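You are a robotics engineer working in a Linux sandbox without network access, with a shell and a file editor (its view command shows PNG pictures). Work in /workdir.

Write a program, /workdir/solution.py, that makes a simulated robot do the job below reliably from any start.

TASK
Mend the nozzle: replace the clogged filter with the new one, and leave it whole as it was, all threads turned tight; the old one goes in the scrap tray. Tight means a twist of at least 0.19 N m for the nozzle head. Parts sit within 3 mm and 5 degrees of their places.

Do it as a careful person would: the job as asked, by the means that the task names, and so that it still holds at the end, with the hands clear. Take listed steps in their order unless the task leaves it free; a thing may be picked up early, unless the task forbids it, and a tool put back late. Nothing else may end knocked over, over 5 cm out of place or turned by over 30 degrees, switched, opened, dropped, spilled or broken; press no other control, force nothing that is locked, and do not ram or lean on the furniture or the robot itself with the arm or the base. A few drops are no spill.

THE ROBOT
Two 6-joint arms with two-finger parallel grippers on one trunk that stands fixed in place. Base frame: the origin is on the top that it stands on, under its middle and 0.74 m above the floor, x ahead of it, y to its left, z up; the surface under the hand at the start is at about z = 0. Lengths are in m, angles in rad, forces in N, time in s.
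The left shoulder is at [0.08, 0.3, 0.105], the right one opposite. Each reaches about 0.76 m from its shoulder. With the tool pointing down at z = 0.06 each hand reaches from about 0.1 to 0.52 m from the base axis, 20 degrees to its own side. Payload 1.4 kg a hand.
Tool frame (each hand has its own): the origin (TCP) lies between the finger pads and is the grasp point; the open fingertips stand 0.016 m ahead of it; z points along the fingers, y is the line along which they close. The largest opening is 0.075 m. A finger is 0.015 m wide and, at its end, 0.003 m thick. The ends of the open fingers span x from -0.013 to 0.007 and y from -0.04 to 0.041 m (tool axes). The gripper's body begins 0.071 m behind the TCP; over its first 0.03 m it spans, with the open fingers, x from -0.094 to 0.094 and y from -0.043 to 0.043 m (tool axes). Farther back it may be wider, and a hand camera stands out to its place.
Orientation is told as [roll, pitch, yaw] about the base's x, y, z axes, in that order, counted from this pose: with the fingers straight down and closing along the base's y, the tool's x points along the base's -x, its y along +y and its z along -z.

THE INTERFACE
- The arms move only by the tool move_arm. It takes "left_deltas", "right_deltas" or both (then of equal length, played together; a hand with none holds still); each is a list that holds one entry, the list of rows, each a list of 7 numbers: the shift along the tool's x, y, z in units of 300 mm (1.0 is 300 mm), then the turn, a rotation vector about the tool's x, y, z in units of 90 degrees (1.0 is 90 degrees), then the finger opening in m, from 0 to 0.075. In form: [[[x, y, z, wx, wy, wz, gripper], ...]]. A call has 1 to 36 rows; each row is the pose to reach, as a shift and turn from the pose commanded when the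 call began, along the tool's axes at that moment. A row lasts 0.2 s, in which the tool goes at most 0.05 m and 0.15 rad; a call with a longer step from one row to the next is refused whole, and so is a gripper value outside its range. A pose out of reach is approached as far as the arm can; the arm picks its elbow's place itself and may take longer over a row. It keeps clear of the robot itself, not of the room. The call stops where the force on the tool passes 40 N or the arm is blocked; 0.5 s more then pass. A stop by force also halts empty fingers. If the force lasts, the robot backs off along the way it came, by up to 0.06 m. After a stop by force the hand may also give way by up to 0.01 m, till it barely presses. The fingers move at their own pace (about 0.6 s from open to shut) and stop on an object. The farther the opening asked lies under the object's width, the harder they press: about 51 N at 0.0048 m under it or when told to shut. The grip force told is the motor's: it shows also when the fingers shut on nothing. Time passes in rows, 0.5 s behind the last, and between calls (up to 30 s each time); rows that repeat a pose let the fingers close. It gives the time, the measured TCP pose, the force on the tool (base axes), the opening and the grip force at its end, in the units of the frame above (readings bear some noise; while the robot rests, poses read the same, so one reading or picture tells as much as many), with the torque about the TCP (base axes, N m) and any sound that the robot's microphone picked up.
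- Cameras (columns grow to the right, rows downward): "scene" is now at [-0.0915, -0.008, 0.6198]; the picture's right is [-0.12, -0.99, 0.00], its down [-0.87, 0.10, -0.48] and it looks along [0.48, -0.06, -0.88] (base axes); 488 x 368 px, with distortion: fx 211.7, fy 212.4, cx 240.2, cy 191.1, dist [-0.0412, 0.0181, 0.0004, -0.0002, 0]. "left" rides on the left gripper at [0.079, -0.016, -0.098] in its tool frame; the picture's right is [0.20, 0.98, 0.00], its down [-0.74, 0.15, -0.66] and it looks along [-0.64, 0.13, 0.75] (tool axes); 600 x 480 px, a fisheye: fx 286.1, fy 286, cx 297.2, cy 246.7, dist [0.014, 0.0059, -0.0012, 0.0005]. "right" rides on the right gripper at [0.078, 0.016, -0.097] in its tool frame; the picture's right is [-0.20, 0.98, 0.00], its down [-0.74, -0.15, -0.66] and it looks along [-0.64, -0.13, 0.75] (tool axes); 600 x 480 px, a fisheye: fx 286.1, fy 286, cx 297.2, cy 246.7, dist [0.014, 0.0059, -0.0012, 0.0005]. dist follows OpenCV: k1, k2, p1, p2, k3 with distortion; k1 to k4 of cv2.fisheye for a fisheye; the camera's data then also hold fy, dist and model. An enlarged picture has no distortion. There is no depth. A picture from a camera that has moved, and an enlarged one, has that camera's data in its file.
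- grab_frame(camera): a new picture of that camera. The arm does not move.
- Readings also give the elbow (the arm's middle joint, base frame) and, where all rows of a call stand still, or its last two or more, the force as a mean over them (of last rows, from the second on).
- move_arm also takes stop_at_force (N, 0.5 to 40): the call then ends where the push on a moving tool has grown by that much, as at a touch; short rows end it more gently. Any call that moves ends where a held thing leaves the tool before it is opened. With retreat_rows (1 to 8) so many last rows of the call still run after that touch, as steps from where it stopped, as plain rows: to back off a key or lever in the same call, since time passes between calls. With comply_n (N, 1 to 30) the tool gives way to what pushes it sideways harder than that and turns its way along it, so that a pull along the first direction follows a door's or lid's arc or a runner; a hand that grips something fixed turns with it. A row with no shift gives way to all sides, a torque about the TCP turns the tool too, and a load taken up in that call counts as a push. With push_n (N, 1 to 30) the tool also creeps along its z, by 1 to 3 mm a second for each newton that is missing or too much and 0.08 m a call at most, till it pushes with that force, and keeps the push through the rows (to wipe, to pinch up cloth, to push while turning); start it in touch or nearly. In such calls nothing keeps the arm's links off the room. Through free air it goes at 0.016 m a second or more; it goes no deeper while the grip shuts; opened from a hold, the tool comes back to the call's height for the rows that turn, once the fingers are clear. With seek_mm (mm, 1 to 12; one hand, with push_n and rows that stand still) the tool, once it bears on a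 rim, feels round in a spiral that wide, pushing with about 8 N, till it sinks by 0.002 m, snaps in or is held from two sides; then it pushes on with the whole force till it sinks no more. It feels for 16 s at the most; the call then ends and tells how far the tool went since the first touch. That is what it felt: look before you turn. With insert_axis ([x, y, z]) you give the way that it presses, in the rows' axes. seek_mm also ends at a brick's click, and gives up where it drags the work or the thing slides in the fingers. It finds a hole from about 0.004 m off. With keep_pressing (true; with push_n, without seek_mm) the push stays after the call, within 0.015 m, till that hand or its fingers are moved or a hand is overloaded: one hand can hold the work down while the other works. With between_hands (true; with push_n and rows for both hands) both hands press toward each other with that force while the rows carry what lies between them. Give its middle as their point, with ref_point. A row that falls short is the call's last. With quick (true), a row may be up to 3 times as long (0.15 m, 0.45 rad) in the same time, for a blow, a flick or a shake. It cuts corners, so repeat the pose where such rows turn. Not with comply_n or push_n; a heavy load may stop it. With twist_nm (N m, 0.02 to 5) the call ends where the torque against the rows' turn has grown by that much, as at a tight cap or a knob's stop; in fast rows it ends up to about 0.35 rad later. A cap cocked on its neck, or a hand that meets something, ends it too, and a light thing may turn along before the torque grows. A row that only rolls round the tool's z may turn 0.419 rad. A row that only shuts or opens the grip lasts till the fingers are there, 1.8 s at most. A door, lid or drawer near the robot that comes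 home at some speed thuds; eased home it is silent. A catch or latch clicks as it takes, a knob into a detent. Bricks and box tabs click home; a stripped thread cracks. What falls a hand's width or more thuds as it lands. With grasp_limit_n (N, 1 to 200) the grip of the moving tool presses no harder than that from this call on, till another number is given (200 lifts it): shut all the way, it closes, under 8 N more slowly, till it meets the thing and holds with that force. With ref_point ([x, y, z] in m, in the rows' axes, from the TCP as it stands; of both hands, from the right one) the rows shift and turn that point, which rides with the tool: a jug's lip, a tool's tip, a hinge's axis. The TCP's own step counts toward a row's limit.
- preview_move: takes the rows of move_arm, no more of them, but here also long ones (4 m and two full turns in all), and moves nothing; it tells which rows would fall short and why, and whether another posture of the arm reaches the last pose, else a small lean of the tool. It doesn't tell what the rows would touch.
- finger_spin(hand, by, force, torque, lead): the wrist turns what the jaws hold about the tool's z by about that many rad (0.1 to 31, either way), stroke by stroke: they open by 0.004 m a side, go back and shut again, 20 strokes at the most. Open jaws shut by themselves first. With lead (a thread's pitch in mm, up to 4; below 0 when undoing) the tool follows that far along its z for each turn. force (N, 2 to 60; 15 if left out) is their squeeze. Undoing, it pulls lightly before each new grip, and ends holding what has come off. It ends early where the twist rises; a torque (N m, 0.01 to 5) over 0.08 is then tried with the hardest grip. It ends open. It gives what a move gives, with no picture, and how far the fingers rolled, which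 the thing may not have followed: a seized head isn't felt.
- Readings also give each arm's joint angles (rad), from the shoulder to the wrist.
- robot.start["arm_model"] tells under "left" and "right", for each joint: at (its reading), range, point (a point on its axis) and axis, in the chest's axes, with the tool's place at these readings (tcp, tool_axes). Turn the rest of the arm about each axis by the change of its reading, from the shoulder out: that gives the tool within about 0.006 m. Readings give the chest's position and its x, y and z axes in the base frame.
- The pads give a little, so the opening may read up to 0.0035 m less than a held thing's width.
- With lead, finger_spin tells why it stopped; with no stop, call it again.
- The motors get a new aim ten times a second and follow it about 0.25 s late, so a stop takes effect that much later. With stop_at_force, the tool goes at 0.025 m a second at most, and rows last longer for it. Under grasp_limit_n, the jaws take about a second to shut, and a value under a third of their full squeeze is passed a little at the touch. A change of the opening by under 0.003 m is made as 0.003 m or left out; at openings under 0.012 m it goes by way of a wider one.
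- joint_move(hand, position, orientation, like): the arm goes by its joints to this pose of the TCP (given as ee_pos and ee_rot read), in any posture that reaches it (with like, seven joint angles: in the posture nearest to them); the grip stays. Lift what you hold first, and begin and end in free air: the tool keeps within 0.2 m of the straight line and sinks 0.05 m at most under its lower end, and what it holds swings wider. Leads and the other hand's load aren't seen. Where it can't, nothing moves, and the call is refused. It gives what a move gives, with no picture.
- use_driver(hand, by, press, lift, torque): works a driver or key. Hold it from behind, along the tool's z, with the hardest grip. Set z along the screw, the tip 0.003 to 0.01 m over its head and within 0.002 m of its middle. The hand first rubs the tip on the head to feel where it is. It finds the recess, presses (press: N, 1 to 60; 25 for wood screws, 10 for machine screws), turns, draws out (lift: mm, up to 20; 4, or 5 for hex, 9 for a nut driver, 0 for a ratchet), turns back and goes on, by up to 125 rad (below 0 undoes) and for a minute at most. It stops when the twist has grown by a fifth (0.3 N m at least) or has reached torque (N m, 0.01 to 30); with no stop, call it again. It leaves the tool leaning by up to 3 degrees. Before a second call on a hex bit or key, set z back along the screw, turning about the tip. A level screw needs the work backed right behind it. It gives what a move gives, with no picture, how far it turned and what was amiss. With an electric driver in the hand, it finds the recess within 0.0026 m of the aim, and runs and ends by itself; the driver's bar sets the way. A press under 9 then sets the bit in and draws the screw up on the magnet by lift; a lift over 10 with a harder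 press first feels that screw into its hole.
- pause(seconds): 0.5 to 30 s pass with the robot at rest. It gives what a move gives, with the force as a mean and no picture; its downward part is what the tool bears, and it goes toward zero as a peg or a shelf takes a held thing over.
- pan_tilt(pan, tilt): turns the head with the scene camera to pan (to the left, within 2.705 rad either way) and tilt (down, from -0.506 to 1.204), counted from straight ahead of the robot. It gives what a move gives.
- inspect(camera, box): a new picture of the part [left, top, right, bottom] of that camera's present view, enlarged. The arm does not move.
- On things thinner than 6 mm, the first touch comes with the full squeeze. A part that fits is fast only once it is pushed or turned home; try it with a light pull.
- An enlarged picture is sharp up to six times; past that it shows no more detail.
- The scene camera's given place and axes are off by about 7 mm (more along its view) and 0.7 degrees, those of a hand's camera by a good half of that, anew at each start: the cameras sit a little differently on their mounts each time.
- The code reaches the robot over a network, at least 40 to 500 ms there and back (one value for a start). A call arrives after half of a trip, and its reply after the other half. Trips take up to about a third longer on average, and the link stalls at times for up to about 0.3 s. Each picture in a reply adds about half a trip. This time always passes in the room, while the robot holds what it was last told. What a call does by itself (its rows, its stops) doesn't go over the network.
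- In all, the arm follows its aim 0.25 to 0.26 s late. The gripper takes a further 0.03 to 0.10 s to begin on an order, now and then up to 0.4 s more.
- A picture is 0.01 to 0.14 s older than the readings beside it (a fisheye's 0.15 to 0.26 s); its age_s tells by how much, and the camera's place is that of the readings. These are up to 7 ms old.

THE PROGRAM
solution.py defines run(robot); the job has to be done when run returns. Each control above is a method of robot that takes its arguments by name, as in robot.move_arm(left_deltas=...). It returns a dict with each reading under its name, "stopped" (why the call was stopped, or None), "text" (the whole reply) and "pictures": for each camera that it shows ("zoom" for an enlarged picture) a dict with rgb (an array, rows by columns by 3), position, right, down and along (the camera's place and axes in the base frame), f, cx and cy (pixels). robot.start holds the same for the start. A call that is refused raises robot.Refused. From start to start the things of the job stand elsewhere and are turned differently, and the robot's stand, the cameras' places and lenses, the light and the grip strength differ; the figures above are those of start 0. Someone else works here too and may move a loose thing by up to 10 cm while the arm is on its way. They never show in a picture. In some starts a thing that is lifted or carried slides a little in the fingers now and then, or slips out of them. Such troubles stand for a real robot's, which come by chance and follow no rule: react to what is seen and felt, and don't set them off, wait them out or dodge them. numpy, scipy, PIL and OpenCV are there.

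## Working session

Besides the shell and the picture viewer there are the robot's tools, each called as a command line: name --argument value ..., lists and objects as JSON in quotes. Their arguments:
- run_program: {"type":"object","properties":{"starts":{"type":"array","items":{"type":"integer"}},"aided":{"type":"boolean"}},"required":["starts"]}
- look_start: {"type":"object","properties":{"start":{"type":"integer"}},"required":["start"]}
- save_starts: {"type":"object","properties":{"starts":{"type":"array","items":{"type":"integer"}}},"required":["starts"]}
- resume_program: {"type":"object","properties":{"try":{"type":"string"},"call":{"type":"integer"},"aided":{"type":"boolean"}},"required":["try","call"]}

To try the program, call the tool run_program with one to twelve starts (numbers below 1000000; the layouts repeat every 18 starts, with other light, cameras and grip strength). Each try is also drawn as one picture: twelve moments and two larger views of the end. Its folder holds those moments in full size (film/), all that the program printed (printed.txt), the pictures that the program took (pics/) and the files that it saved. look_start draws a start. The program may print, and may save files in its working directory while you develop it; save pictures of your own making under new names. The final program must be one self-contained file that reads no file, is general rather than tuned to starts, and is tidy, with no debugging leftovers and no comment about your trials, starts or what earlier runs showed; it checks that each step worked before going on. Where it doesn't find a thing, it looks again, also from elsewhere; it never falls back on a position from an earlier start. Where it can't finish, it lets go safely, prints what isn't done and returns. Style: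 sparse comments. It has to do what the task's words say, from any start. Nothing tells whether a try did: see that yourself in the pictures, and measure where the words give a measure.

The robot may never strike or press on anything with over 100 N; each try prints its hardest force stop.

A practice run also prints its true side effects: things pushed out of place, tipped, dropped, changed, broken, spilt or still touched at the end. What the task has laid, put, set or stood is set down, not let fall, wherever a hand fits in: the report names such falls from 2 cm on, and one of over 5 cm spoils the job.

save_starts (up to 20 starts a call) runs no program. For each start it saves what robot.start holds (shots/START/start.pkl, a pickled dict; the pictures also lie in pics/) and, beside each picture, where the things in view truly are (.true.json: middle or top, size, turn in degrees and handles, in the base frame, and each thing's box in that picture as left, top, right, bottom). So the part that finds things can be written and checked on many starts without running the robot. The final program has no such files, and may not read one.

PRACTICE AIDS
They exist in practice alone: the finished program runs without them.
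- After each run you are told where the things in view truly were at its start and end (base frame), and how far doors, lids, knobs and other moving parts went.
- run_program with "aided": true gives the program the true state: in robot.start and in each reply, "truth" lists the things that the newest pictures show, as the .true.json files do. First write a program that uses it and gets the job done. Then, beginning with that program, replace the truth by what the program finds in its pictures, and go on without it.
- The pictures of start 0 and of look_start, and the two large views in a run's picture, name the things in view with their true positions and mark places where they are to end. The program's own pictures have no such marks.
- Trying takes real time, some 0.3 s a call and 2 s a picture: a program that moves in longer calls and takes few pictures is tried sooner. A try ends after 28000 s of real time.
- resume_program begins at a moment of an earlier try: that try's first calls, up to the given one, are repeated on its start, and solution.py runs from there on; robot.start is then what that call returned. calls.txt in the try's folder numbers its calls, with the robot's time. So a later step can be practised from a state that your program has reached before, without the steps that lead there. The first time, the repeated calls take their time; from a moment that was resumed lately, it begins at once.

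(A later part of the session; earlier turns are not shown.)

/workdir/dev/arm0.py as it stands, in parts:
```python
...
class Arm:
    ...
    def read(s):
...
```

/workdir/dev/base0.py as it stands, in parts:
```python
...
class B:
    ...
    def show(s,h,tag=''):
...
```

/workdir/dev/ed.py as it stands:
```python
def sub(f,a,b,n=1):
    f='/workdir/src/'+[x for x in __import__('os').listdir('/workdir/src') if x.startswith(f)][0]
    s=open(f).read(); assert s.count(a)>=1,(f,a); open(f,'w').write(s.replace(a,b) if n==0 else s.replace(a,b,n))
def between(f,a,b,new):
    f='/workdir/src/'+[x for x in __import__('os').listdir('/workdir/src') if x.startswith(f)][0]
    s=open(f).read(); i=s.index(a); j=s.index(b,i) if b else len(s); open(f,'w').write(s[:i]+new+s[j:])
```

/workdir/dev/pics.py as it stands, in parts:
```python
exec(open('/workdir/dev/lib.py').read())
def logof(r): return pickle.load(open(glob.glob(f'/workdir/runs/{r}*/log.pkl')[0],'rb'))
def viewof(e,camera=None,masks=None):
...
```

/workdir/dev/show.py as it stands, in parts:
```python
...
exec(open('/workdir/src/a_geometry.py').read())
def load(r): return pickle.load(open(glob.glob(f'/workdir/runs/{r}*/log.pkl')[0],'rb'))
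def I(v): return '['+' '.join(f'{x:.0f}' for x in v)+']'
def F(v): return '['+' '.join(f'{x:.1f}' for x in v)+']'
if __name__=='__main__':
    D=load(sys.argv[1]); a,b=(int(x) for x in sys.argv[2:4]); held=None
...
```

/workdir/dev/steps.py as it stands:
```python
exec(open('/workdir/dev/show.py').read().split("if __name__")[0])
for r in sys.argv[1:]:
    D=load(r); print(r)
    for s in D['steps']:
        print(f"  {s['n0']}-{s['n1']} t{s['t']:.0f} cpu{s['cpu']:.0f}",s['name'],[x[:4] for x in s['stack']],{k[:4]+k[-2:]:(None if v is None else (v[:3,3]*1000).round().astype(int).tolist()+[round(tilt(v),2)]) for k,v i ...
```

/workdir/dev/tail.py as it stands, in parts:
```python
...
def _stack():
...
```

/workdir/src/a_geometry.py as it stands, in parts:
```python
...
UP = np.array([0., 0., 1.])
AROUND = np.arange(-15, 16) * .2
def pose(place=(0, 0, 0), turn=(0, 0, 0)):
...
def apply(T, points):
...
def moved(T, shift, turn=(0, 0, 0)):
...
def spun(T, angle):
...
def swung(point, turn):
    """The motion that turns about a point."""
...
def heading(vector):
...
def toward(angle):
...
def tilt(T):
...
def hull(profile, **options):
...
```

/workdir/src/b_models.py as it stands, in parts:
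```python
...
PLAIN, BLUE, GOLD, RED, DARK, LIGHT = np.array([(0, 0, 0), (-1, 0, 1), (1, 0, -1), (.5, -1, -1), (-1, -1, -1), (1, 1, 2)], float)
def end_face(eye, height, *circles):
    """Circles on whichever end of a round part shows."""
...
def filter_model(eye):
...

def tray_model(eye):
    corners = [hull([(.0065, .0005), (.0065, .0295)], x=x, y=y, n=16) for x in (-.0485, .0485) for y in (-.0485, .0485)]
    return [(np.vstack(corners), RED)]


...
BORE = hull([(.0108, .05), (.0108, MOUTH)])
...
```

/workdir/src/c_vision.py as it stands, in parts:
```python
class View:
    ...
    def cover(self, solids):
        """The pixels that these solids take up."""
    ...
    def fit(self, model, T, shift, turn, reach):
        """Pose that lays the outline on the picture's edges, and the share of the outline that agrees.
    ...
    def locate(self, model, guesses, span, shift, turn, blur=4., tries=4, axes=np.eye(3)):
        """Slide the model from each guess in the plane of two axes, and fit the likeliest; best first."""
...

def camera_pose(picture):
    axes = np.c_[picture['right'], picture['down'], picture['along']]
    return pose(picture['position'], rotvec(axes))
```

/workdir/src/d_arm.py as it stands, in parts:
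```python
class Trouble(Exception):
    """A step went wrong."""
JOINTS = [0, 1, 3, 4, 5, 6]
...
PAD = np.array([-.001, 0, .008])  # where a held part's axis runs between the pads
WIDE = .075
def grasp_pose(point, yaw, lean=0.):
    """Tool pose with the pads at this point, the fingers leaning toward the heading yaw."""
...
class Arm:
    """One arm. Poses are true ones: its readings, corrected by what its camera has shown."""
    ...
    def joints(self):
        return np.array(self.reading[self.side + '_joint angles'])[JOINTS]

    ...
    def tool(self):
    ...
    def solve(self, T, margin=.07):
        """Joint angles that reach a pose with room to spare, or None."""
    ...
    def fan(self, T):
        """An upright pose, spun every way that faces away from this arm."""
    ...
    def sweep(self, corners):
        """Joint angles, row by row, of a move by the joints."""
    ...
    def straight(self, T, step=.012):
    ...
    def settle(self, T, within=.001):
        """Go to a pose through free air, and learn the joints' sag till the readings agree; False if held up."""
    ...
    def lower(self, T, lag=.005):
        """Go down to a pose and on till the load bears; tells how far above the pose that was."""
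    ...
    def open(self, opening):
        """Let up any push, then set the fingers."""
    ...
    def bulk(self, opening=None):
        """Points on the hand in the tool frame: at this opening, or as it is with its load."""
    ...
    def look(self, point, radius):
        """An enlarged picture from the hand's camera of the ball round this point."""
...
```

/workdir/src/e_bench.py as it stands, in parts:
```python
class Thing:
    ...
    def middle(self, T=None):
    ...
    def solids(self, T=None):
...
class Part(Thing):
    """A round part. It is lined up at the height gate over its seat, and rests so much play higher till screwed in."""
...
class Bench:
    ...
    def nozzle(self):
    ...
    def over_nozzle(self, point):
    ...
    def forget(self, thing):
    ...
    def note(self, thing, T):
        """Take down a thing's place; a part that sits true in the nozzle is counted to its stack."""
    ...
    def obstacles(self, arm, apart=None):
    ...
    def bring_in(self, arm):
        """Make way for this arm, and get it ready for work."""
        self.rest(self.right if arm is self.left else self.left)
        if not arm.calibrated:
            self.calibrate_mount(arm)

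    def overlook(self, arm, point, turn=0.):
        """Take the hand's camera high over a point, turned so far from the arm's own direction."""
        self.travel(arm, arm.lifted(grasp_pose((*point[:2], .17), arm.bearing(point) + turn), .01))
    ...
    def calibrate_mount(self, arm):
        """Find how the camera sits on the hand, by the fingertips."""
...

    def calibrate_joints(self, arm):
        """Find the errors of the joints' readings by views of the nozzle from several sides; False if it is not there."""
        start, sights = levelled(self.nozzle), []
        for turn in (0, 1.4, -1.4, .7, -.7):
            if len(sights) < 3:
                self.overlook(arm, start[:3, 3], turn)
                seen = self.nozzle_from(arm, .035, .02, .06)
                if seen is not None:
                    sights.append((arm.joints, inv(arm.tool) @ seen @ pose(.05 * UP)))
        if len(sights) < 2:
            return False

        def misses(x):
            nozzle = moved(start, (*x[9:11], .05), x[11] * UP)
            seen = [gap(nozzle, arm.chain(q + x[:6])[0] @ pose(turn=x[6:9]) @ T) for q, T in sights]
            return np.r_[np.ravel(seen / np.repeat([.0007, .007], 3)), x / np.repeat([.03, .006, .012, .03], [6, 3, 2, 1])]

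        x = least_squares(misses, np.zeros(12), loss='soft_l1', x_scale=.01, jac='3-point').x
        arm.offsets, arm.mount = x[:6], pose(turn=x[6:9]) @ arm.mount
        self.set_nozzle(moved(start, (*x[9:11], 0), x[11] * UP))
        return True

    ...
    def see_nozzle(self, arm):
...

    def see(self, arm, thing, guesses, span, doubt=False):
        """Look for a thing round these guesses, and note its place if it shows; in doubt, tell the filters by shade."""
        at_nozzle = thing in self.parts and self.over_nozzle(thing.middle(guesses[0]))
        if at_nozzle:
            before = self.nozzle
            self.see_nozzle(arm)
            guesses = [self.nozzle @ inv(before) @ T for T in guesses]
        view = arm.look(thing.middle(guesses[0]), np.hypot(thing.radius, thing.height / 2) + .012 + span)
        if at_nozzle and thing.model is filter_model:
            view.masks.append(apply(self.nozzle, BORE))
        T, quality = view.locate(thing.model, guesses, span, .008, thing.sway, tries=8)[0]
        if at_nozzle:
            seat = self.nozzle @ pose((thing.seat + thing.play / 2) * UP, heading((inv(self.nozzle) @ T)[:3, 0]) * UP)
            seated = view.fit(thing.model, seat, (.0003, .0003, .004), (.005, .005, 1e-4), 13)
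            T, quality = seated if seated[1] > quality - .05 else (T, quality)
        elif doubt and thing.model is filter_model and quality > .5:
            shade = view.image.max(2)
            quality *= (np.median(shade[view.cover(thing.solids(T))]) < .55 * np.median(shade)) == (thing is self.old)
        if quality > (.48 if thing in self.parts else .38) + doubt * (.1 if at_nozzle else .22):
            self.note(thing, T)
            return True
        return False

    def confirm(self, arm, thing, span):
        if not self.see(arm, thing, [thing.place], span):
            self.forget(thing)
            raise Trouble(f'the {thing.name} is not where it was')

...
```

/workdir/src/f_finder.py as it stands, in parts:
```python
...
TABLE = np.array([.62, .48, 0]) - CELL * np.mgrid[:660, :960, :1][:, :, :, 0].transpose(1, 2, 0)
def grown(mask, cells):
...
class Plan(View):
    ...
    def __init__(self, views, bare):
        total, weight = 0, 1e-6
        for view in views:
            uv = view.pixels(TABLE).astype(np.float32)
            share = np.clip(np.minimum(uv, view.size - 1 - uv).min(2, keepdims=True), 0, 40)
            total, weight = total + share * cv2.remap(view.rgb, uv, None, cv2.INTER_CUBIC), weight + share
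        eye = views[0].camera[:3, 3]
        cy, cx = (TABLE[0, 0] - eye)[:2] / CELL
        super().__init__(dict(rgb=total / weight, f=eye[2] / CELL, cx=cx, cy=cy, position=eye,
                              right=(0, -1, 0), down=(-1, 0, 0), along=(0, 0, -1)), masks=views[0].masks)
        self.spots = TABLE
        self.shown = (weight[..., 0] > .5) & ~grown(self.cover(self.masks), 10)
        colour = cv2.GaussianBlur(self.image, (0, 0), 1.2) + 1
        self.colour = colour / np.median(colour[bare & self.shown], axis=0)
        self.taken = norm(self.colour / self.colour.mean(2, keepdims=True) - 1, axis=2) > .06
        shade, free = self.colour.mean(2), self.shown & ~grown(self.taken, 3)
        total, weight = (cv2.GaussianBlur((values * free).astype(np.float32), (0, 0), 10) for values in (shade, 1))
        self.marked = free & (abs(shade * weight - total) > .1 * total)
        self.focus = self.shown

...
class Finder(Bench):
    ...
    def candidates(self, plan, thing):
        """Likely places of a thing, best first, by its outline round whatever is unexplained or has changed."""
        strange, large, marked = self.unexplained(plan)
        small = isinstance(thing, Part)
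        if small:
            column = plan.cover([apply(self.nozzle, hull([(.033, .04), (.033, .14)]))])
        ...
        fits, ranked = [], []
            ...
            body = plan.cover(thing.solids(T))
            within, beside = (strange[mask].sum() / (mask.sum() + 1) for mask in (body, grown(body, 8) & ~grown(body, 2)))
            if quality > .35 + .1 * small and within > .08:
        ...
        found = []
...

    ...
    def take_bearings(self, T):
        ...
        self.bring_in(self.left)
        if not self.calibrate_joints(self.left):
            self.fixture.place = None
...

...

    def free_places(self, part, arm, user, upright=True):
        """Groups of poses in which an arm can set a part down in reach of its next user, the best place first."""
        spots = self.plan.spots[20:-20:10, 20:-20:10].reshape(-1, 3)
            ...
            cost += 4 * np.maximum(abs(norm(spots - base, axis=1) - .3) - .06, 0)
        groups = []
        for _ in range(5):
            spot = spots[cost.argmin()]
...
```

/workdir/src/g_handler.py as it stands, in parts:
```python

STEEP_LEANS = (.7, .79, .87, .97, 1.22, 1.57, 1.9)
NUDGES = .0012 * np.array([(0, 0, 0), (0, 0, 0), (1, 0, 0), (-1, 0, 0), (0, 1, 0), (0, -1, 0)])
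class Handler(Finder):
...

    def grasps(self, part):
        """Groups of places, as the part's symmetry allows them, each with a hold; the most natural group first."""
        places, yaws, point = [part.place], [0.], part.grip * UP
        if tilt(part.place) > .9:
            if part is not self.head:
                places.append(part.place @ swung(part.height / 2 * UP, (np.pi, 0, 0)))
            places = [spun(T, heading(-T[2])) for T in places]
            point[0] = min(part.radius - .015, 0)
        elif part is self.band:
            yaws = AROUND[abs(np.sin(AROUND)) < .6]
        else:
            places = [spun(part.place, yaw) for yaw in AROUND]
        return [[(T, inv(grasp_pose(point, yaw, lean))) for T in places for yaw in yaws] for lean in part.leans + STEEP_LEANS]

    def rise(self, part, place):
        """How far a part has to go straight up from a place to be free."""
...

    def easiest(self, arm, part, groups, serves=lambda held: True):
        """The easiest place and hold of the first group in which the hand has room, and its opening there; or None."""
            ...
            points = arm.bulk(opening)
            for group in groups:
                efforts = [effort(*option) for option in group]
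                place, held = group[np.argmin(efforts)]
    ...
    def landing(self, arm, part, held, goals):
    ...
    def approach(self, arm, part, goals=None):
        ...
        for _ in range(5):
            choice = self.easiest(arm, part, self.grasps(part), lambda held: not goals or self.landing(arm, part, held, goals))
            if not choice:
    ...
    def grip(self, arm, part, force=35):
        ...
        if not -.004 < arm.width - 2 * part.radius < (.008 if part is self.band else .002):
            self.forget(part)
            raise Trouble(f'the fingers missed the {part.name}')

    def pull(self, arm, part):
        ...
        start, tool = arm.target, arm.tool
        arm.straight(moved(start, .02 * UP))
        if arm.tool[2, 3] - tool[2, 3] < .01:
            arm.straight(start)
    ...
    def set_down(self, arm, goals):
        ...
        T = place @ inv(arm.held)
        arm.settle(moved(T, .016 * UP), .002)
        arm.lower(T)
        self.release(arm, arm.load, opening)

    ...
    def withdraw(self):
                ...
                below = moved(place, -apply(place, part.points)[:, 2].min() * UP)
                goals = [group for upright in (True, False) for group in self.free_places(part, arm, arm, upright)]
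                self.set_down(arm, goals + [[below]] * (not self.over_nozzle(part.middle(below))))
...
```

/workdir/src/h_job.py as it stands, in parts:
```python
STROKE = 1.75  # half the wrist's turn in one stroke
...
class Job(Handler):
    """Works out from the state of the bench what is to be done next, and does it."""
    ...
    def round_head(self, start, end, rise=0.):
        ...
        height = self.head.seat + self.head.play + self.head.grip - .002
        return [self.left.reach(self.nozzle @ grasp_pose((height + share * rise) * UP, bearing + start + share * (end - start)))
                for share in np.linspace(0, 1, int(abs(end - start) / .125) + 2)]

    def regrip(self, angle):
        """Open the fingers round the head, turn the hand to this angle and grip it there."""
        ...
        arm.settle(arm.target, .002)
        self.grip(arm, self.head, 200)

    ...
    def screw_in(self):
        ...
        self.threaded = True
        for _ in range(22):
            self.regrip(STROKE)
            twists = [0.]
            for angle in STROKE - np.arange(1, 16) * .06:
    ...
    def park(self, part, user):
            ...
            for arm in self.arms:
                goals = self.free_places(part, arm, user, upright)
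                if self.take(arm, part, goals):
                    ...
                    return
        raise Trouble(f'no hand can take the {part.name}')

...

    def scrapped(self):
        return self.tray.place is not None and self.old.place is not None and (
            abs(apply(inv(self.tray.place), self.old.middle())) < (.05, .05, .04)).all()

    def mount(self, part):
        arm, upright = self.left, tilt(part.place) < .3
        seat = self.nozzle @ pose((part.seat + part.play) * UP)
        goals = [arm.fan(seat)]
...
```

```bash
cd /workdir; cat > dev/qual.py <<'E'
exec(open('/workdir/dev/show.py').read().split("if __name__")[0])
import collections,os
S=collections.defaultdict(list)
H=dict(filter=.05,head_m=.0654,band_m=.0443,tray_m=.03)
NM=dict(filter=('filter','clogged filter'),head_m=('nozzle head',),band_m=('heater band',),tray_m=('scrap tray',))
for p in sorted(sum((glob.glob(f'/workdir/runs/{a}*/log.pkl') for a in sys.argv[1:]),[])):
    r=p.split('/')[-2]; D=pickle.load(open(p,'rb'))
    for e in D['log']:
        if not e.get('fits'): continue
        f=max(e['fits'],key=lambda f:f['q']); k=f['name'][:6]; st=[x for x in e['stack'] if x not in('call','look','see','nozzle_from')]
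        if 'see_load' in st: S['load',st[1]].append((f['q'],r,e['n'])); continue
        if k not in H: S[k,st[0]].append((f['q'],r,e['n'])); continue
        mid=apply(f['T'],H[k]/2*UP); tr=[t for t in e['reply'].get('truth',[]) if t['name'] in NM[k] and 'centre' in t]
        d=[norm(mid-t['centre']) for t in tr]; i=np.argmin(d) if d else None
        ok=bool(d) and d[i]<.024 and (k=='tray_m' or abs(min(np.degrees(tilt(f['T'])),180-np.degrees(tilt(f['T'])))-min(tr[i]['tilt'],180-tr[i]['tilt']))<12)
        S[(tr[i]['name'][:4] if ok and k=='filter' else k),'doubt' if st[0]!='confirm' else 'conf','noz' if mid[2]>.06 else 'tab',ok].append((f['q'],r,e['n']))
for k in sorted(S,key=str):
    v=sorted(S[k],reverse=k[-1] is False); print(k,len(v),'med %.2f'%v[len(v)//2][0],' '.join(f"{q:.2f}({r[1:3]}/{r[9:]}:{n})" for q,r,n in v[:4]))
E
python dev/qual.py 021 019_start18 019_start29 019_start35; python dev/steps.py 021_start25 | sed -n 7,16p
```

```text
('band_m', 'conf', 'noz', np.True_) 76 med 0.68 0.62(21/30:40) 0.62(21/30:436) 0.63(19/35:436) 0.63(21/26:40)
('band_m', 'conf', 'tab', np.False_) 2 med 0.21 0.15(21/19:423) 0.21(19/29:415)
('band_m', 'conf', 'tab', np.True_) 59 med 0.98 0.95(21/21:383) 0.95(19/29:437) 0.95(21/30:370) 0.95(21/20:340)
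('band_m', 'doubt', 'noz', np.False_) 2 med 0.33 0.26(19/29:419) 0.33(21/19:427)
('band_m', 'doubt', 'noz', np.True_) 19 med 0.68 0.64(21/30:440) 0.64(19/35:440) 0.64(21/23:410) 0.66(21/20:33)
('band_m', 'doubt', 'tab', np.True_) 17 med 0.96 0.95(21/21:384) 0.95(21/30:371) 0.95(21/20:341) 0.96(21/27:367)
('clog', 'conf', 'noz', np.True_) 30 med 0.94 0.77(21/24:133) 0.87(21/23:137) 0.89(19/35:137) 0.90(21/21:142)
('clog', 'conf', 'tab', np.True_) 23 med 0.90 0.76(21/30:166) 0.78(21/34:170) 0.79(21/22:190) 0.79(19/35:160)
('clog', 'doubt', 'tab', np.True_) 3 med 0.76 0.67(21/25:247) 0.76(21/19:221) 0.97(21/25:303)
('filt', 'conf', 'noz', np.True_) 14 med 0.90 0.81(21/47:220) 0.83(21/30:217) 0.83(21/26:198) 0.86(19/29:212)
('filt', 'conf', 'tab', np.True_) 30 med 0.89 0.61(19/18:174) 0.62(19/29:175) 0.63(21/23:164) 0.64(21/21:166)
('filt', 'doubt', 'tab', np.True_) 16 med 0.93 0.71(21/23:29) 0.84(21/24:29) 0.88(19/35:29) 0.90(21/34:203)
('filter', 'conf', 'noz', np.False_) 5 med 0.60 0.50(21/19:190) 0.59(21/19:188) 0.60(21/19:195) 0.61(21/19:186)
('filter', 'conf', 'tab', np.False_) 1 med 0.48 0.48(21/19:177)
('filter', 'doubt', 'noz', np.False_) 4 med 0.57 0.49(21/25:224) 0.51(21/34:187) 0.57(21/19:205) 0.67(21/19:182)
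('filter', 'doubt', 'tab', np.False_) 15 med 0.48 0.40(21/25:284) 0.40(21/25:260) 0.40(21/25:279) 0.44(21/25:254)
('finger', 'calibrate_mount') 18 med 0.96 0.85(21/25:28) 0.89(21/22:28) 0.92(21/34:206) 0.92(21/25:18)
('head_m', 'conf', 'noz', np.True_) 86 med 0.89 0.77(21/24:247) 0.79(21/24:65) 0.80(21/24:339) 0.81(21/21:67)
('head_m', 'conf', 'tab', np.False_) 1 med 0.16 0.16(21/22:231)
('head_m', 'conf', 'tab', np.True_) 43 med 0.88 0.75(21/24:201) 0.81(21/23:133) 0.82(19/29:218) 0.82(21/47:138)
('head_m', 'doubt', 'noz', np.False_) 1 med 0.45 0.45(21/22:236)
('head_m', 'doubt', 'tab', np.True_) 1 med 0.91 0.91(21/22:252)
('load', 'carry') 88 med 0.87 0.67(21/24:170) 0.75(21/47:182) 0.78(21/26:211) 0.79(21/22:157)
('load', 'lift') 91 med 0.87 0.54(21/47:180) 0.66(19/35:172) 0.73(21/24:168) 0.76(21/30:183)
('load', 'line_up') 130 med 0.86 0.72(21/47:185) 0.74(21/47:189) 0.75(21/47:204) 0.76(21/24:229)
('nozzle', 'calibrate_joints') 45 med 0.78 0.48(21/30:23) 0.51(21/34:25) 0.70(21/24:25) 0.71(21/27:21)
('nozzle', 'see_nozzle') 344 med 0.83 0.61(21/25:141) 0.65(21/22:312) 0.67(21/24:31) 0.67(21/24:391)
('termin', 'see_terminal') 14 med 0.85 0.66(21/30:33) 0.67(21/23:33) 0.69(21/27:33) 0.70(21/25:544)
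('tray_m', 'doubt', 'tab', True) 31 med 0.90 0.60(21/22:155) 0.71(21/25:155) 0.79(21/25:31) 0.83(21/21:149)
  66-138 t301 cpu1 park nozzle head ['clog'] {'nozzle': [221, 8, 0, np.float64(0.0)], 'nozzad': [222, 8, 74, np.float64(0.0)]} -0.004
  138-165 t338 cpu2 scrap [] {} -0.004
  165-175 t351 cpu1 scrap [] {} -0.004
  175-178 t358 cpu0 withdraw [] {} -0.004
  178-197 t383 cpu1 scrap [] {} -0.004
  197-200 t389 cpu0 withdraw [] {} -0.004
  200-217 t412 cpu1 scrap [] {} -0.004
  217-220 t416 cpu0 withdraw [] {} -0.004
  220-303 t592 cpu51 find clogged filter [] {'cloger': None, 'new er': [298, -92, 0, np.float64(0.01)]} -0.004
  303-347 t648 cpu1 mount new filter ['new '] {'cloger': [314, -278, 12, np.float64(1.56)], 'new er': [298, -92, 0, np.float64(0.01)]} -0.004
```

```bash
cd /workdir; python dev/pics.py 4 320 021_start25:243-256 021_start19:182,186,216-225
```

```text
15
```

View /workdir/m1.png

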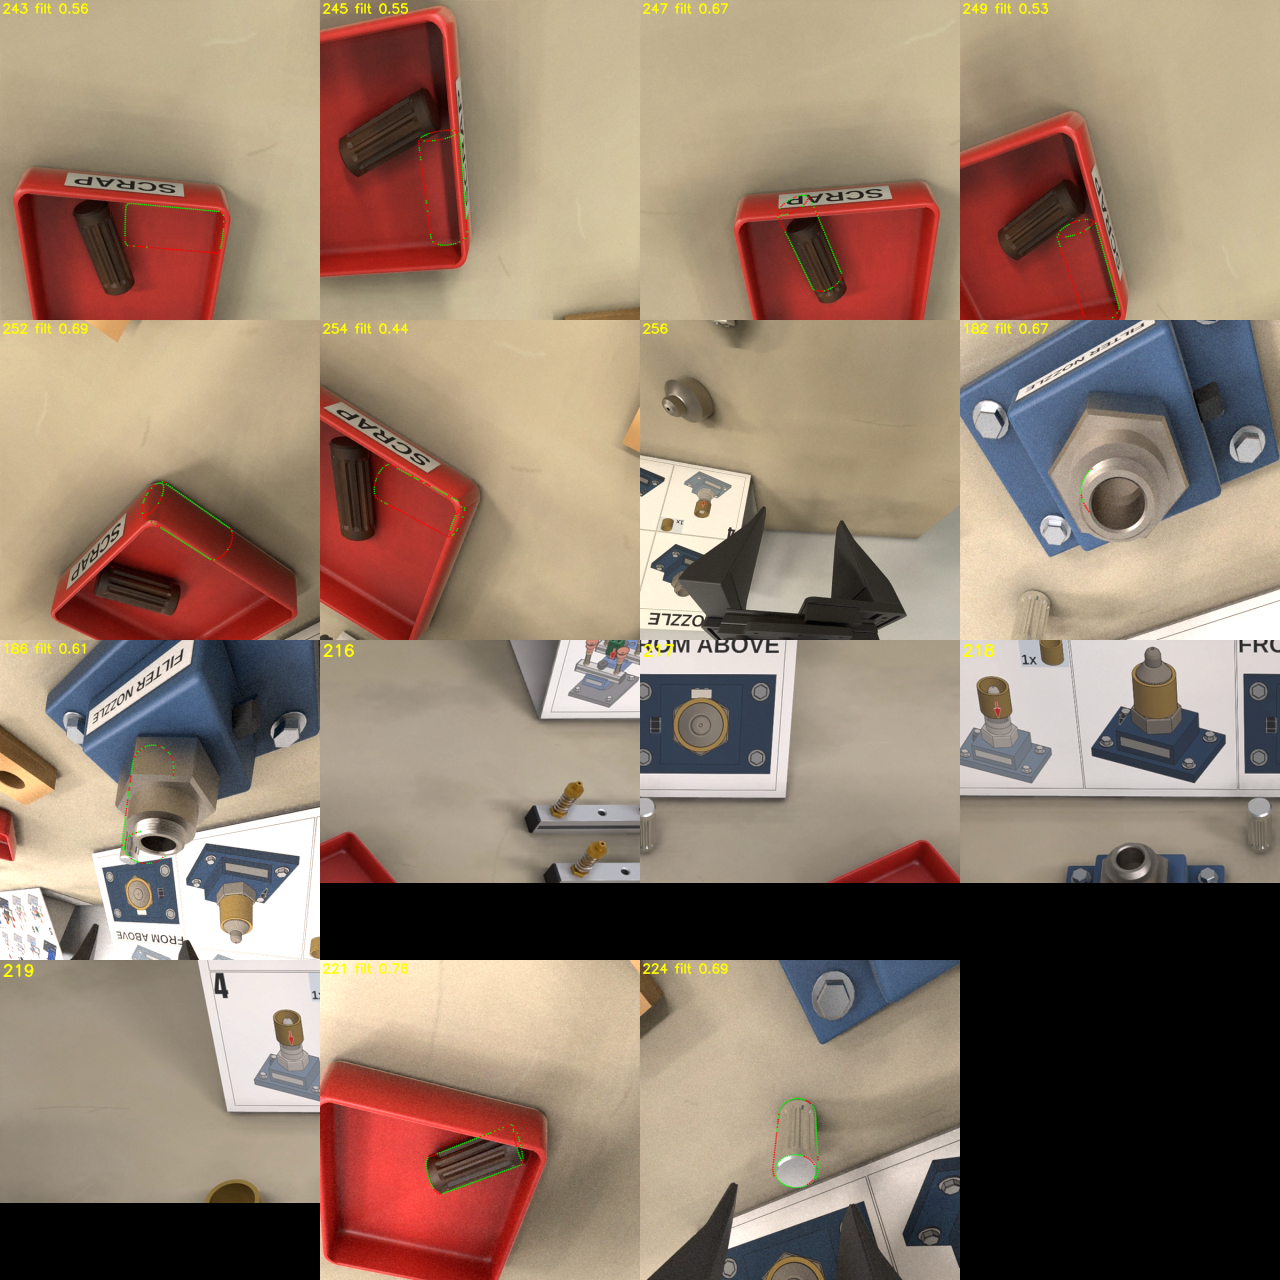

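```bash
cd /workdir; cat > dev/mc.py <<'E'
exec(open('/workdir/dev/lib.py').read())
import time
def job(r,k=4):
    D=pickle.load(open(glob.glob(f'/workdir/runs/{r}*/log.pkl')[0],'rb'))
    class R: start=D['start']
    J=Job(R); s=D['steps'][k]
    for t in J.things: t.place=s['places'][t.name]
    J.clutter=s['clutter'].astype(float)
    for a in J.arms:
        b=.8*np.sign(a.base[1]); q=a.solve(grasp_pose(a.base+.2*toward(b)+.16*UP,b,.1)); a.reading=dict(a.reading); v=np.zeros(7); v[JOINTS]=q; a.reading[a.side+'_joint angles']=v; a.aim=a.command=q
    class P: spots=TABLE
    J.plan=P
    return J
def can(J,part):
    for upright in (True,False):
        for arm in J.arms:
            goals=J.free_places(part,arm,J.left,upright)
            c=J.easiest(arm,part,J.grasps(part),lambda held:J.landing(arm,part,held,goals))
            if c: return arm.side[0]+'UL'[not upright]
    return '--'
if __name__=='__main__':
    J=job(sys.argv[1]); part=getattr(J,sys.argv[2]); rng=np.random.default_rng(0)
    J.stack=[p for p in J.stack if J.parts.index(p)<J.parts.index(part) and part not in (J.old,J.new)]
    for p,o in ((J.band,(0,.2,0)),(J.head,(.1,.15,0))):
        if p not in J.stack: p.place=pose(J.nozzle[:3,3]+o)
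    if J.old not in J.stack: J.old.place=pose(J.tray.place[:3,3])
    import collections; C=collections.defaultdict(list); t0=time.time()
    while time.time()-t0<float(sys.argv[3]):
        xy=J.nozzle[:2,3]+rng.normal(0,.09,2)
        T=pose((*xy,0),rng.uniform(-np.pi,np.pi)*UP)@(part.lying if len(sys.argv)<5 else pose())
        if xy[0]<.03: continue
        ob=J.obstacles(J.left,part); d=ob.query(apply(T,part.points))[0].min()
        if d<.003 or (abs(apply(inv(J.nozzle),part.middle(T)))[:2]<(.045,.065)).all(): continue
        part.place=T; t=time.time(); r=can(J,part); C[min(int(d/.012),4)].append(r)
    for k in sorted(C): print(sys.argv[2],k*12,'mm',dict(collections.Counter(C[k])))
E
(python dev/mc.py 021_start20 new 150 & python dev/mc.py 021_start26 head 150; wait); python dev/mc.py 021_start26 band 120
```

```text
new 0 mm {'lL': 54, '--': 68, 'rL': 12, 'lU': 8, 'rU': 4}
new 12 mm {'--': 34, 'lL': 130, 'lU': 22, 'rU': 2, 'rL': 3}
new 24 mm {'lL': 108, '--': 18, 'lU': 24, 'rL': 1}
new 36 mm {'lL': 84, 'lU': 6, '--': 11, 'rU': 2, 'rL': 2}
new 48 mm {'lU': 13, 'lL': 73, 'rU': 1, '--': 4}
head 0 mm {'--': 171, 'lU': 10, 'lL': 59, 'rL': 4}
head 12 mm {'lL': 128, '--': 131, 'rU': 1, 'rL': 13, 'lU': 11}
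head 24 mm {'lL': 90, '--': 74, 'lU': 16, 'rL': 5}
head 36 mm {'lL': 72, '--': 38, 'lU': 8, 'rL': 5}
head 48 mm {'rL': 10, 'lU': 14, 'lL': 45, '--': 10, 'rU': 2}
band 0 mm {'--': 51, 'lU': 18, 'lL': 37, 'rL': 3}
band 12 mm {'--': 33, 'lU': 27, 'lL': 77, 'rU': 2, 'rL': 1}
band 24 mm {'--': 29, 'lL': 63, 'lU': 21, 'rU': 1}
band 36 mm {'lL': 56, '--': 19, 'lU': 17}
band 48 mm {'lL': 59, 'lU': 27, '--': 4, 'rU': 1}
```

```bash
cd /workdir; cat > /tmp/e.py <<'E'
exec(open('/workdir/dev/ed.py').read())
between('g',"    def grasps(","    def rise(",'''    def grasps(self, part):
        """Groups of places, as the part's symmetry allows them, each with a hold; the most natural group first."""
        point, leans = part.grip * UP, part.leans + STEEP_LEANS
        if tilt(part.place) < .9:
            spins, yaws = ([0.], AROUND[abs(np.sin(AROUND)) < .6]) if part is self.band else (AROUND, [0.])
            return [[(spun(part.place, spin), inv(grasp_pose(point, yaw, lean))) for spin in spins for yaw in yaws] for lean in leans]
        point[0] = min(part.radius - .015, 0)
        ends = [part.place] + [part.place @ swung(part.height / 2 * UP, (np.pi, 0, 0))] * (part is not self.head)
        return [[(spun(T, heading(-T[2]) + side * roll), inv(swung(point, (flip, 0, 0)) @ grasp_pose(point, 0, lean)))
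                 for T in ends for flip in (0, np.pi) for side in (-1, 1)] for roll in (0, .2, .45) for lean in leans if lean > .5]

''')
sub('g',"STEEP_LEANS = (.7, .79, .87, .97, 1.22, 1.57, 1.9)","STEEP_LEANS = (.7, .79, .87, .97, 1.22, 1.57, 1.9, 2.2)")
E
python /tmp/e.py; (python dev/mc.py 021_start20 new 100 & python dev/mc.py 021_start26 head 100; wait); python dev/mc.py 021_start26 band 80
```

```text
head 0 mm {'lL': 20, '--': 14, 'lU': 1}
head 12 mm {'lL': 43, '--': 7, 'rL': 2, 'rU': 1, 'lU': 2}
head 24 mm {'lL': 25, '--': 3, 'lU': 4}
head 36 mm {'lL': 17, '--': 2, 'lU': 1}
head 48 mm {'lL': 7, 'lU': 3}
new 0 mm {'lL': 11, '--': 10, 'lU': 5}
new 12 mm {'--': 3, 'lL': 17, 'lU': 7}
new 24 mm {'lL': 23, 'lU': 9, '--': 5}
new 36 mm {'lL': 24, '--': 1, 'lU': 5}
new 48 mm {'lU': 3, 'lL': 12}
band 0 mm {'lL': 7, 'lU': 3}
band 12 mm {'--': 3, 'lU': 1, 'lL': 11}
band 24 mm {'lL': 5, 'rU': 1, 'lU': 3, '--': 1}
band 36 mm {'lL': 7, '--': 2, 'rU': 1, 'lU': 1}
band 48 mm {'lL': 6, 'lU': 2}
```

```bash
cd /workdir; cat > /tmp/a.py <<'E'
exec(open('/workdir/dev/mc.py').read().split("if __name__=='__main__':\n    J=job")[0])
for r in ['021_start20','021_start26','021_start25','021_start24','021_start47']:
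  for name in ('new','head','band'):
    J=job(r); part=getattr(J,name)
    J.stack=[p for p in J.stack if J.parts.index(p)<J.parts.index(part) and part not in (J.old,J.new)]
    for p in (J.band,J.head):
        if p not in J.stack: p.place=J.free_places(p,J.left,J.left)[0][0]
    if J.old not in J.stack: J.old.place=pose(J.tray.place[:3,3])
    o=[]
    for arm in J.arms:
      for g in J.free_places(part,arm,J.left,False)[:2]:
        for T in g: part.place=T; o.append(can(J,part))
    print(r,name,o)
E
python /tmp/a.py; cat > /tmp/b.py <<'E'
exec(open('/workdir/dev/mc.py').read().replace("C[min(int(d/.012),4)].append(r)","C[min(int(d/.012),4)].append(r); r=='--' and d>.012 and print((part.middle()*1000).round(),((part.middle()-J.nozzle[:3,3])*1000).round(),'axis',round(np.degrees(heading(T[:3,2]))),'gap',round(d*1000),'nearest',(ob.data[ob.query(part.middle())[1]]*1000).round())"))
E
python /tmp/b.py 021_start20 new 60 | grep axis; python /tmp/b.py 021_start26 head 80 | grep axis
```

```text
021_start20 new ['lU', 'lU', 'lL', 'lL', 'lU', 'lU', 'lL', 'lL']
021_start20 head ['lL', 'lL', 'lL', 'lU', 'lL', 'lL', 'lL', 'lL']
021_start20 band ['lU', 'lU', 'lU', 'lU', 'lL', 'lL', 'lL', 'lL']
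021_start26 new ['lU', 'lU', 'lU', 'lU', 'lL', 'lL', 'lL', 'lL']
021_start26 head ['lL', 'lU', 'lL', 'lU', 'lL', 'lL', 'lU', 'lL']
021_start26 band ['lU', 'lU', 'lU', 'lU', 'lL', 'lL', 'lL', 'lL']
021_start25 new ['lL', 'lL', 'lU', 'lU', 'lL', 'lL', '--', '--']
021_start25 head ['lL', 'lU', 'lL', 'lU', 'lL', 'lL', '--', '--']
021_start25 band ['lU', 'lU', 'lU', 'lU', 'lL', 'lL', '--', '--']
021_start24 new ['lU', 'lU', 'lL', 'lL', 'lL', 'lL', 'lL', 'lL']
021_start24 head ['lL', 'lL', 'lL', 'lU', 'lL', 'lL', 'lL', 'lL']
021_start24 band ['lL', 'lL', 'lU', 'lU', 'lL', 'lL', 'lL', 'lL']
021_start47 new ['lU', 'lU', 'lU', 'lU', 'lL', 'lL', 'lL', 'lL']
021_start47 head ['lL', 'lU', 'lL', 'lU', 'lL', 'lL', 'lL', 'lU']
021_start47 band ['lU', 'lU', 'lU', 'lU', 'lL', 'lL', 'lL', 'lL']
[62. 87. 10.] [-209.  -20.    9.] axis 83 gap 22 nearest [37. 48. 20.]
[204. 259.  10.] [-68. 152.   9.] axis -175 gap 33 nearest [251. 294.   8.]
[175. 185.  10.] [-97.  79.   9.] axis 155 gap 29 nearest [228. 172.  10.]
[548. 100.  10.] [276.  -7.   9.] axis -1 gap 48 nearest [487. 108.  50.]
[139. 215.  10.] [-133.  108.    9.] axis -4 gap 14 nearest [100. 218.   7.]
[228. 265.  10.] [-44. 158.   9.] axis -43 gap 26 nearest [254. 289.   8.]
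[197. 318.  10.] [-75. 211.   9.] axis -30 gap 25 nearest [247. 309.   8.]
[151. 190.  10.] [-121.   83.    9.] axis 174 gap 26 nearest [100. 195.   7.]
[215. 243.  20.] [-116.   36.   19.] axis -18 gap 40 nearest [286. 245.  10.]
[422. 152.  20.] [ 90. -56.  19.] axis 0 gap 13 nearest [376. 151.  10.]
[235. 286.  20.] [-97.  79.  19.] axis 155 gap 21 nearest [287. 272.  12.]
[607. 201.  20.] [276.  -7.  19.] axis -1 gap 18 nearest [610. 164.  20.]
[579. 302.  20.] [248.  94.  19.] axis -27 gap 34 nearest [520. 294.  58.]
[ 64. 139.  20.] [-267.  -68.   19.] axis -119 gap 17 nearest [ 64. 195.  22.]
[442. 235.  20.] [111.  27.  19.] axis 0 gap 33 nearest [376. 234.  10.]
[344. 344.  20.] [ 12. 136.  19.] axis 59 gap 17 nearest [337. 384.  19.]
[436. 117.  20.] [104. -91.  19.] axis 130 gap 20 nearest [408.  88.  21.]
[425. 193.  20.] [ 93. -15.  19.] axis 159 gap 19 nearest [376. 194.  10.]
[445. 251.  20.] [114.  43.  19.] axis 42 gap 31 nearest [505. 259.  27.]
[222. 262.  20.] [-109.   54.   19.] axis -33 gap 37 nearest [286. 261.  10.]
```

```bash
cd /workdir; grep -n "def grasps" -A12 src/g_handler.py | head -16; grep -n "filter_model" src/*.py
```

```text
10:    def grasps(self, part):
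11-        """Groups of places, as the part's symmetry allows them, each with a hold; the most natural group first."""
12-        point, leans = part.grip * UP, part.leans + STEEP_LEANS
13-        if tilt(part.place) < .9:
14-            spins, yaws = ([0.], AROUND[abs(np.sin(AROUND)) < .6]) if part is self.band else (AROUND, [0.])
15-            return [[(spun(part.place, spin), inv(grasp_pose(point, yaw, lean))) for spin in spins for yaw in yaws] for lean in leans]
16-        point[0] = min(part.radius - .015, 0)
17-        ends = [part.place] + [part.place @ swung(part.height / 2 * UP, (np.pi, 0, 0))] * (part is not self.head)
18-        return [[(spun(T, heading(-T[2]) + side * roll), inv(swung(point, (flip, 0, 0)) @ grasp_pose(point, 0, lean)))
19-                 for T in ends for flip in (0, np.pi) for side in (-1, 1)] for roll in (0, .2, .45) for lean in leans if lean > .5]
20-
21-    def rise(self, part, place):
22-        """How far a part has to go straight up from a place to be free."""
src/b_models.py:30:def filter_model(eye):
src/e_bench.py:42:        self.old, self.new = (Part(name, filter_model, .01, .05, .042, (.15, .3, .45, .6, 0), seat=.054, gate=.088)
src/e_bench.py:188:        if at_nozzle and thing.model is filter_model:
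src/e_bench.py:195:        elif doubt and thing.model is filter_model and quality > .5:
src/f_finder.py:125:        if part.model is filter_model and self.stack:
```

```bash
cd /workdir; cat > /tmp/e.py <<'E'
exec(open('/workdir/dev/ed.py').read())
between('g',"    def grasps(","    def rise(",'''    def grasps(self, part, place):
        """Groups of places, as the part's symmetry allows them, each with a hold; the most natural group first."""
        point, leans = part.grip * UP, part.leans + STEEP_LEANS
        if tilt(place) < .9:
            spins, yaws = ([0.], AROUND[abs(np.sin(AROUND)) < .6]) if part is self.band else (AROUND, [0.])
            return [[(spun(place, spin), inv(grasp_pose(point, yaw, lean))) for spin in spins for yaw in yaws] for lean in leans]
        point[0] = min(part.radius - .015, 0)
        ends = [place] + [place @ swung(part.height / 2 * UP, (np.pi, 0, 0))] * (part is not self.head)
        return [[(spun(T, heading(-T[2]) + roll), inv(grasp_pose(point, 0, lean) @ swung(PAD, turn * UP)))
                 for T in ends for turn in (0, np.pi) for roll in rolls]
                for rolls in ((0,), (-.2, .2), (-.45, .45)) for lean in leans if lean > .5]

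    def places(self, part, arm, user, upright):
        """Groups of poses on free spots for an arm to set a part down in; if lying, such that its next user can stand it up."""
        spots, hand = self.free_spots(part, arm, user), arm.bulk(WIDE)
        if upright:
            return [arm.fan(pose(spot)) for spot in spots]

        def handy(T):
            holds = [option for group in self.grasps(part, T)[:len(STEEP_LEANS)] for option in group
                     if apply(inv(option[1]), hand)[:, 2].min() > .002]
            return self.easiest(user, part, [holds])

        return [list(filter(handy, [pose(spot, yaw * UP) @ part.lying for yaw in AROUND[::2]])) for spot in spots]

''')
sub('g',"            for group in groups:\n                efforts","            for group in filter(None, groups):\n                efforts")
sub('g',"self.grasps(part), lambda","self.grasps(part, part.place), lambda")
sub('g',"self.free_places(part, arm, arm, upright)","self.places(part, arm, arm, upright)")
sub('h',"self.free_places(part, arm, user, upright)","self.places(part, arm, user, upright)")
sub('f','''    def free_places(self, part, arm, user, upright=True):
        """Groups of poses in which an arm can set a part down in reach of its next user, the best place first."""''',
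'''    def free_spots(self, part, arm, user):
        """Spots on the table where an arm can set a part down in reach of its next user, the best first."""''')
between('f',"        groups = []\n        for _ in range(5):",None,'''        best = []
        for _ in range(6):
            best.append(spots[cost.argmin()])
            cost[norm(spots - best[-1], axis=1) < .05] = np.inf
        return best
''')
# models
between('b',"def filter_model(","def tray_model(",'''def filter_model(colour):
    body = hull([(.0089, 0), (.01, .0011), (.01, .0489), (.0089, .05)])
    return lambda eye: [(body, colour)] + end_face(eye, .05, (.0089, colour))


''')
sub('e',"""        self.old, self.new = (Part(name, filter_model, .01, .05, .042, (.15, .3, .45, .6, 0), seat=.054, gate=.088)
                              for name in ('clogged filter', 'new filter'))""",
"""        self.filters = self.old, self.new = [
            Part(name, filter_model(colour), .01, .05, .042, (.15, .3, .45, .6, 0), seat=.054, gate=.088)
            for name, colour in (('clogged filter', DARK), ('new filter', PLAIN))]""")
sub('f',"if part.model is filter_model and self.stack:","if part in self.filters and self.stack:")
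between('e',"    def see(self","    def confirm(",'''    def see(self, arm, thing, guesses, span, doubt=False):
        """Look for a thing round these guesses, and note its place if it shows; in doubt, tell the filters by shade."""
        at_nozzle = thing in self.parts and self.over_nozzle(thing.middle(guesses[0]))
        if at_nozzle:
            before = self.nozzle
            self.see_nozzle(arm)
            guesses = [self.nozzle @ inv(before) @ T for T in guesses]
        view = arm.look(thing.middle(guesses[0]), np.hypot(thing.radius, thing.height / 2) + .012 + span)
        fits = view.locate(thing.model, guesses, span, .008, thing.sway, tries=8 + 8 * doubt)
        if doubt and thing in self.filters:
            shade = view.image.max(2)
            dark = shade < .55 * np.median(shade)
            fits = [fit for fit in fits if (share(dark, view.cover(thing.solids(fit[0]))) > .6) == (thing is self.old)]
        T, quality = (fits + [(guesses[0], 0.)])[0]
        if at_nozzle:
            view.masks += [apply(self.nozzle, BORE)] * (thing in self.filters)
            seat = self.nozzle @ pose((thing.seat + thing.play / 2) * UP, heading((inv(self.nozzle) @ T)[:3, 0]) * UP)
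            seated = view.fit(thing.model, seat, (.0003, .0003, .004), (.005, .005, 1e-4), 13)
            T, quality = seated if seated[1] > quality - .05 else (T, quality)
        if quality > thing.proof[doubt] - .12 * (doubt and at_nozzle and thing is self.band):
            self.note(thing, T)
            return True
        return False

''')
sub('e',"quality > thing.proof[doubt] - .12 * (doubt and at_nozzle and thing is self.band)","quality > (.5 if thing in self.parts else .38) + doubt * (.08 if at_nozzle and thing is self.band else .18)")
sub('c',"def camera_pose(picture):",'''def share(mask, region):
    return mask[region].sum() / (region.sum() + 1)


def camera_pose(picture):''')
sub('f',"(strange[mask].sum() / (mask.sum() + 1) for mask in (body, grown(body, 8) & ~grown(body, 2)))","share(strange, body), share(strange, grown(body, 8) & ~grown(body, 2))")
sub('d',"        return [self.left","        return [self.left") if 0 else None
sub('h',"for share in np.linspace","for done in np.linspace"); sub('h',"(height + share * rise) * UP, bearing + start + share * (end - start)","(height + done * rise) * UP, bearing + start + done * (end - start)")
sub('f',"share = np.clip(np.minimum","part = np.clip(np.minimum"); sub('f',"total + share * cv2.remap(view.rgb, uv, None, cv2.INTER_CUBIC), weight + share","total + part * cv2.remap(view.rgb, uv, None, cv2.INTER_CUBIC), weight + part")
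# handling
sub('g',"""        arm.straight(moved(start, .02 * UP))
        if arm.tool[2, 3] - tool[2, 3] < .01:""","""        arm.straight(moved(start, (.02 if part is self.head else .028) * UP))
        if arm.tool[2, 3] - tool[2, 3] < .01:""")
sub('g',"""        arm.settle(moved(T, .016 * UP), .002)
        arm.lower(T)
""","""        arm.settle(moved(T, .016 * UP), .003)
        if arm.lower(T) > .005:
            arm.lower(T, .013)
""")
sub('h','''    def regrip(self, angle):''','''    def regrip(self, angle, force=200):''')
sub('h',"self.grip(arm, self.head, 200)","self.grip(arm, self.head, force)")
sub('h',"""        for _ in range(22):
            self.regrip(STROKE)
""","""        for stroke in range(24):
            self.regrip(STROKE, 36 if stroke < 16 else 200)
""")
between('h',"    def scrapped(","    def mount(",'''    def scrapped(self):
        if self.tray.place is None or self.old.place is None:
            return False
        points = apply(inv(self.tray.place) @ self.old.place, self.old.points)
        return abs(points.mean(0)[:2]).max() < .05 and points[:, 2].min() < .024

''')
E
python /tmp/e.py; sed -i 's/free_places(\(.*\),J.left,upright)/places(\1,J.left,upright)/; s/J.grasps(part)/J.grasps(part,part.place)/' dev/mc.py; sed -i 's/J.free_places(p,J.left,J.left)/J.places(p,J.left,J.left,True)/; s/J.free_places(part,arm,J.left,False)\[:2\]/[g[::3] for g in J.places(part,arm,J.left,False) if g][:2]/; s/for arm in J.arms:/for arm in J.arms[:1]:/' /tmp/a.py; time python /tmp/a.py
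```

```text
021_start20 new ['lU', 'lU', 'lU', 'lU', 'lU']
021_start20 head ['lU', 'lU']
021_start20 band ['lU', 'lU', 'lU', 'lU', 'lU', 'lU', 'lU', 'lU', 'lU']
021_start26 new ['lU', 'lU', 'lU', 'lU']
021_start26 head ['lU', 'lU', 'lU']
021_start26 band ['lU', 'lU', 'lU', 'lU', 'lU', 'lU', 'lU']
021_start25 new ['lU', 'lU', 'lU', 'lU', 'lU']
021_start25 head ['lU', 'lU', 'lU', 'lU']
021_start25 band ['lU', 'lU', 'lU', 'lU', 'lU', 'lU', 'lU', 'lU', 'lU', 'lU', 'lU']
021_start24 new ['lU', 'lU', 'lU', 'lU']
021_start24 head ['lU', 'lU']
021_start24 band ['lU', 'lU', 'lU', 'lU']
021_start47 new ['lU', 'lU', 'lU', 'lU', 'lU', 'lU', 'lU']
021_start47 head ['lU', 'lU']
021_start47 band ['lU', 'lU', 'lU', 'lU', 'lU', 'lU', 'lU', 'lU', 'lU']
real	0m43.544s
user	0m45.632s
sys	0m0.164s
```

```bash
cd /workdir; cat > /tmp/e.py <<'E'
exec(open('/workdir/dev/ed.py').read())
sub('e',"""        if not arm.calibrated:
            self.calibrate_mount(arm)
""","""        if not arm.calibrated:
            self.calibrate_mount(arm)
            if arm is self.right and self.nozzle is not None:
                self.calibrate_joints(arm, .001)
""")
sub('e',"""    def calibrate_joints(self, arm):
        \"\"\"Find the errors of the joints' readings by views of the nozzle from several sides; False if it is not there.\"\"\"""",
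"""    def calibrate_joints(self, arm, leeway):
        \"\"\"Find the joints' errors by views of the nozzle, whose place may be off by the leeway; False if it is not there.\"\"\"""")
sub('e',"np.repeat([.03, .006, .012, .03], [6, 3, 2, 1])","np.repeat([.03, .006, leeway, 2.5 * leeway], [6, 3, 2, 1])")
sub('f',"self.calibrate_joints(self.left)","self.calibrate_joints(self.left, .012)")
sub('h',"        raise Trouble(f'no hand can take the {part.name}')","        self.forget(part)\n        raise Trouble(f'no hand can take the {part.name}')")
E
python /tmp/e.py; cat > dev/drop.py <<'E'


_P = .5
_send2, _plan = Arm.send, {}
def _sd(s, commands, **k):
    if 'rng' not in _plan: _plan['rng'] = np.random.default_rng(int(s.robot.start['pictures']['scene']['rgb'].sum()))
    rng, st = _plan['rng'], _stack()
    if s.load and 'withdraw' not in st:
        key = (s.load.name, 'mount' in _plan['step'])
        if key not in _plan: _plan[key] = rng.choice(['lift', 'travel', 'travel', 'line_up']) if rng.random() < _P else None
        if _plan[key] and (_plan[key] in st or _plan[key] == 'line_up' and 'set_down' in st and 'settle' in st):
            _plan[key] = None
            path = s.sweep([s.command] + commands); part = s.load
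            _send2(s, path[:rng.integers(len(path)) + 1]); s.aim = s.joints
            print('DROP', s.robot.n, part.name, ((s.tool @ s.held)[:3, 3] * 1000).round().astype(int))
            s.load, s.opening = None, min(s.width + .012, WIDE); _send2(s, [s.command]); s.load, s.opening = part, 0.
            return _send2(s, [s.command])
    return _send2(s, commands, **k)
Arm.send = _sd
_at2 = Job.attempt
def _ad(s, step, *a):
    _plan['step'] = step.__name__
    return _at2(s, step, *a)
Job.attempt = _ad
E
cat > /tmp/a.py <<'E'
exec(open('/workdir/dev/pics.py').read().split("if __name__=='__main__':\n    ims")[0])
fm=filter_model(DARK); th=Part('f',fm,.01,.05,.042,(),0,0)
for r,ns in (('021_start25',(243,245,247,249,252,254,141,143)),('021_start19',(221,182,186,205,155,177,161))):
    D=logof(r)
    for e in D['log']:
        if e['n'] in ns and e.get('fits'):
            v=viewof(e); v.masks=v.masks[:2]; g=[f['guess'] for f in e['fits']][0]; mid=th.middle(g)
            G=[moved(S,mid-th.middle(S)) for S in th.attitudes]+[g] if tilt(g)>.9 else [g]
            fits=v.locate(fm,G,.03,.008,th.sway,tries=16); sh=v.image.max(2); dark=sh<.55*np.median(sh)
            print(e['n'],e['stack'][2:4],[(round(q,2),(th.middle(T)*1000).round().astype(int).tolist(),round(float(share(dark,v.cover(th.solids(T)))),2)) for T,q in fits[:1]],[t['centre'] for t in e['reply']['truth'] if t['name']=='clogged filter'])
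E
python /tmp/a.py
```

```text
141 ['see_nozzle', 'see'] [(0.59, [220, 30, 22], 0.81)] [[0.215, 0.005, 0.079]]
243 ['look_closer', 'find'] [(0.96, [291, -284, 11], 0.97)] [[0.291, -0.284, 0.014]]
245 ['look_closer', 'find'] [(0.59, [292, -250, 5], 0.22)] [[0.291, -0.284, 0.014]]
247 ['look_closer', 'find'] [(0.92, [291, -284, 11], 0.96)] [[0.291, -0.284, 0.014]]
249 ['look_closer', 'find'] [(0.63, [283, -283, 29], 0.8)] [[0.291, -0.284, 0.014]]
252 ['look_closer', 'find'] [(0.6, [291, -230, 2], 0.42)] [[0.291, -0.284, 0.014]]
254 ['look_closer', 'find'] [(0.55, [305, -283, -7], 0.58)] [[0.291, -0.284, 0.014]]
155 ['confirm', 'approach'] [(0.58, [316, 106, 79], 0.54)] [[0.315, 0.105, 0.079]]
161 ['lift', 'pull'] [(0.92, [311, 107, 123], 0.96)] [[0.312, 0.106, 0.124]]
177 ['confirm', 'release'] [(0.37, [258, -222, 49], 0.08)] [[0.307, -0.159, 0.014]]
182 ['find_at_nozzle', 'find'] [(0.56, [309, 109, 74], 0.31)] []
186 ['confirm', 'approach'] [(0.43, [316, 109, 80], 0.26)] []
205 ['find_at_nozzle', 'find'] [(0.57, [309, 108, 74], 0.29)] []
221 ['look_closer', 'find'] [(0.65, [296, -135, 16], 0.03)] [[0.307, -0.159, 0.014]]
```

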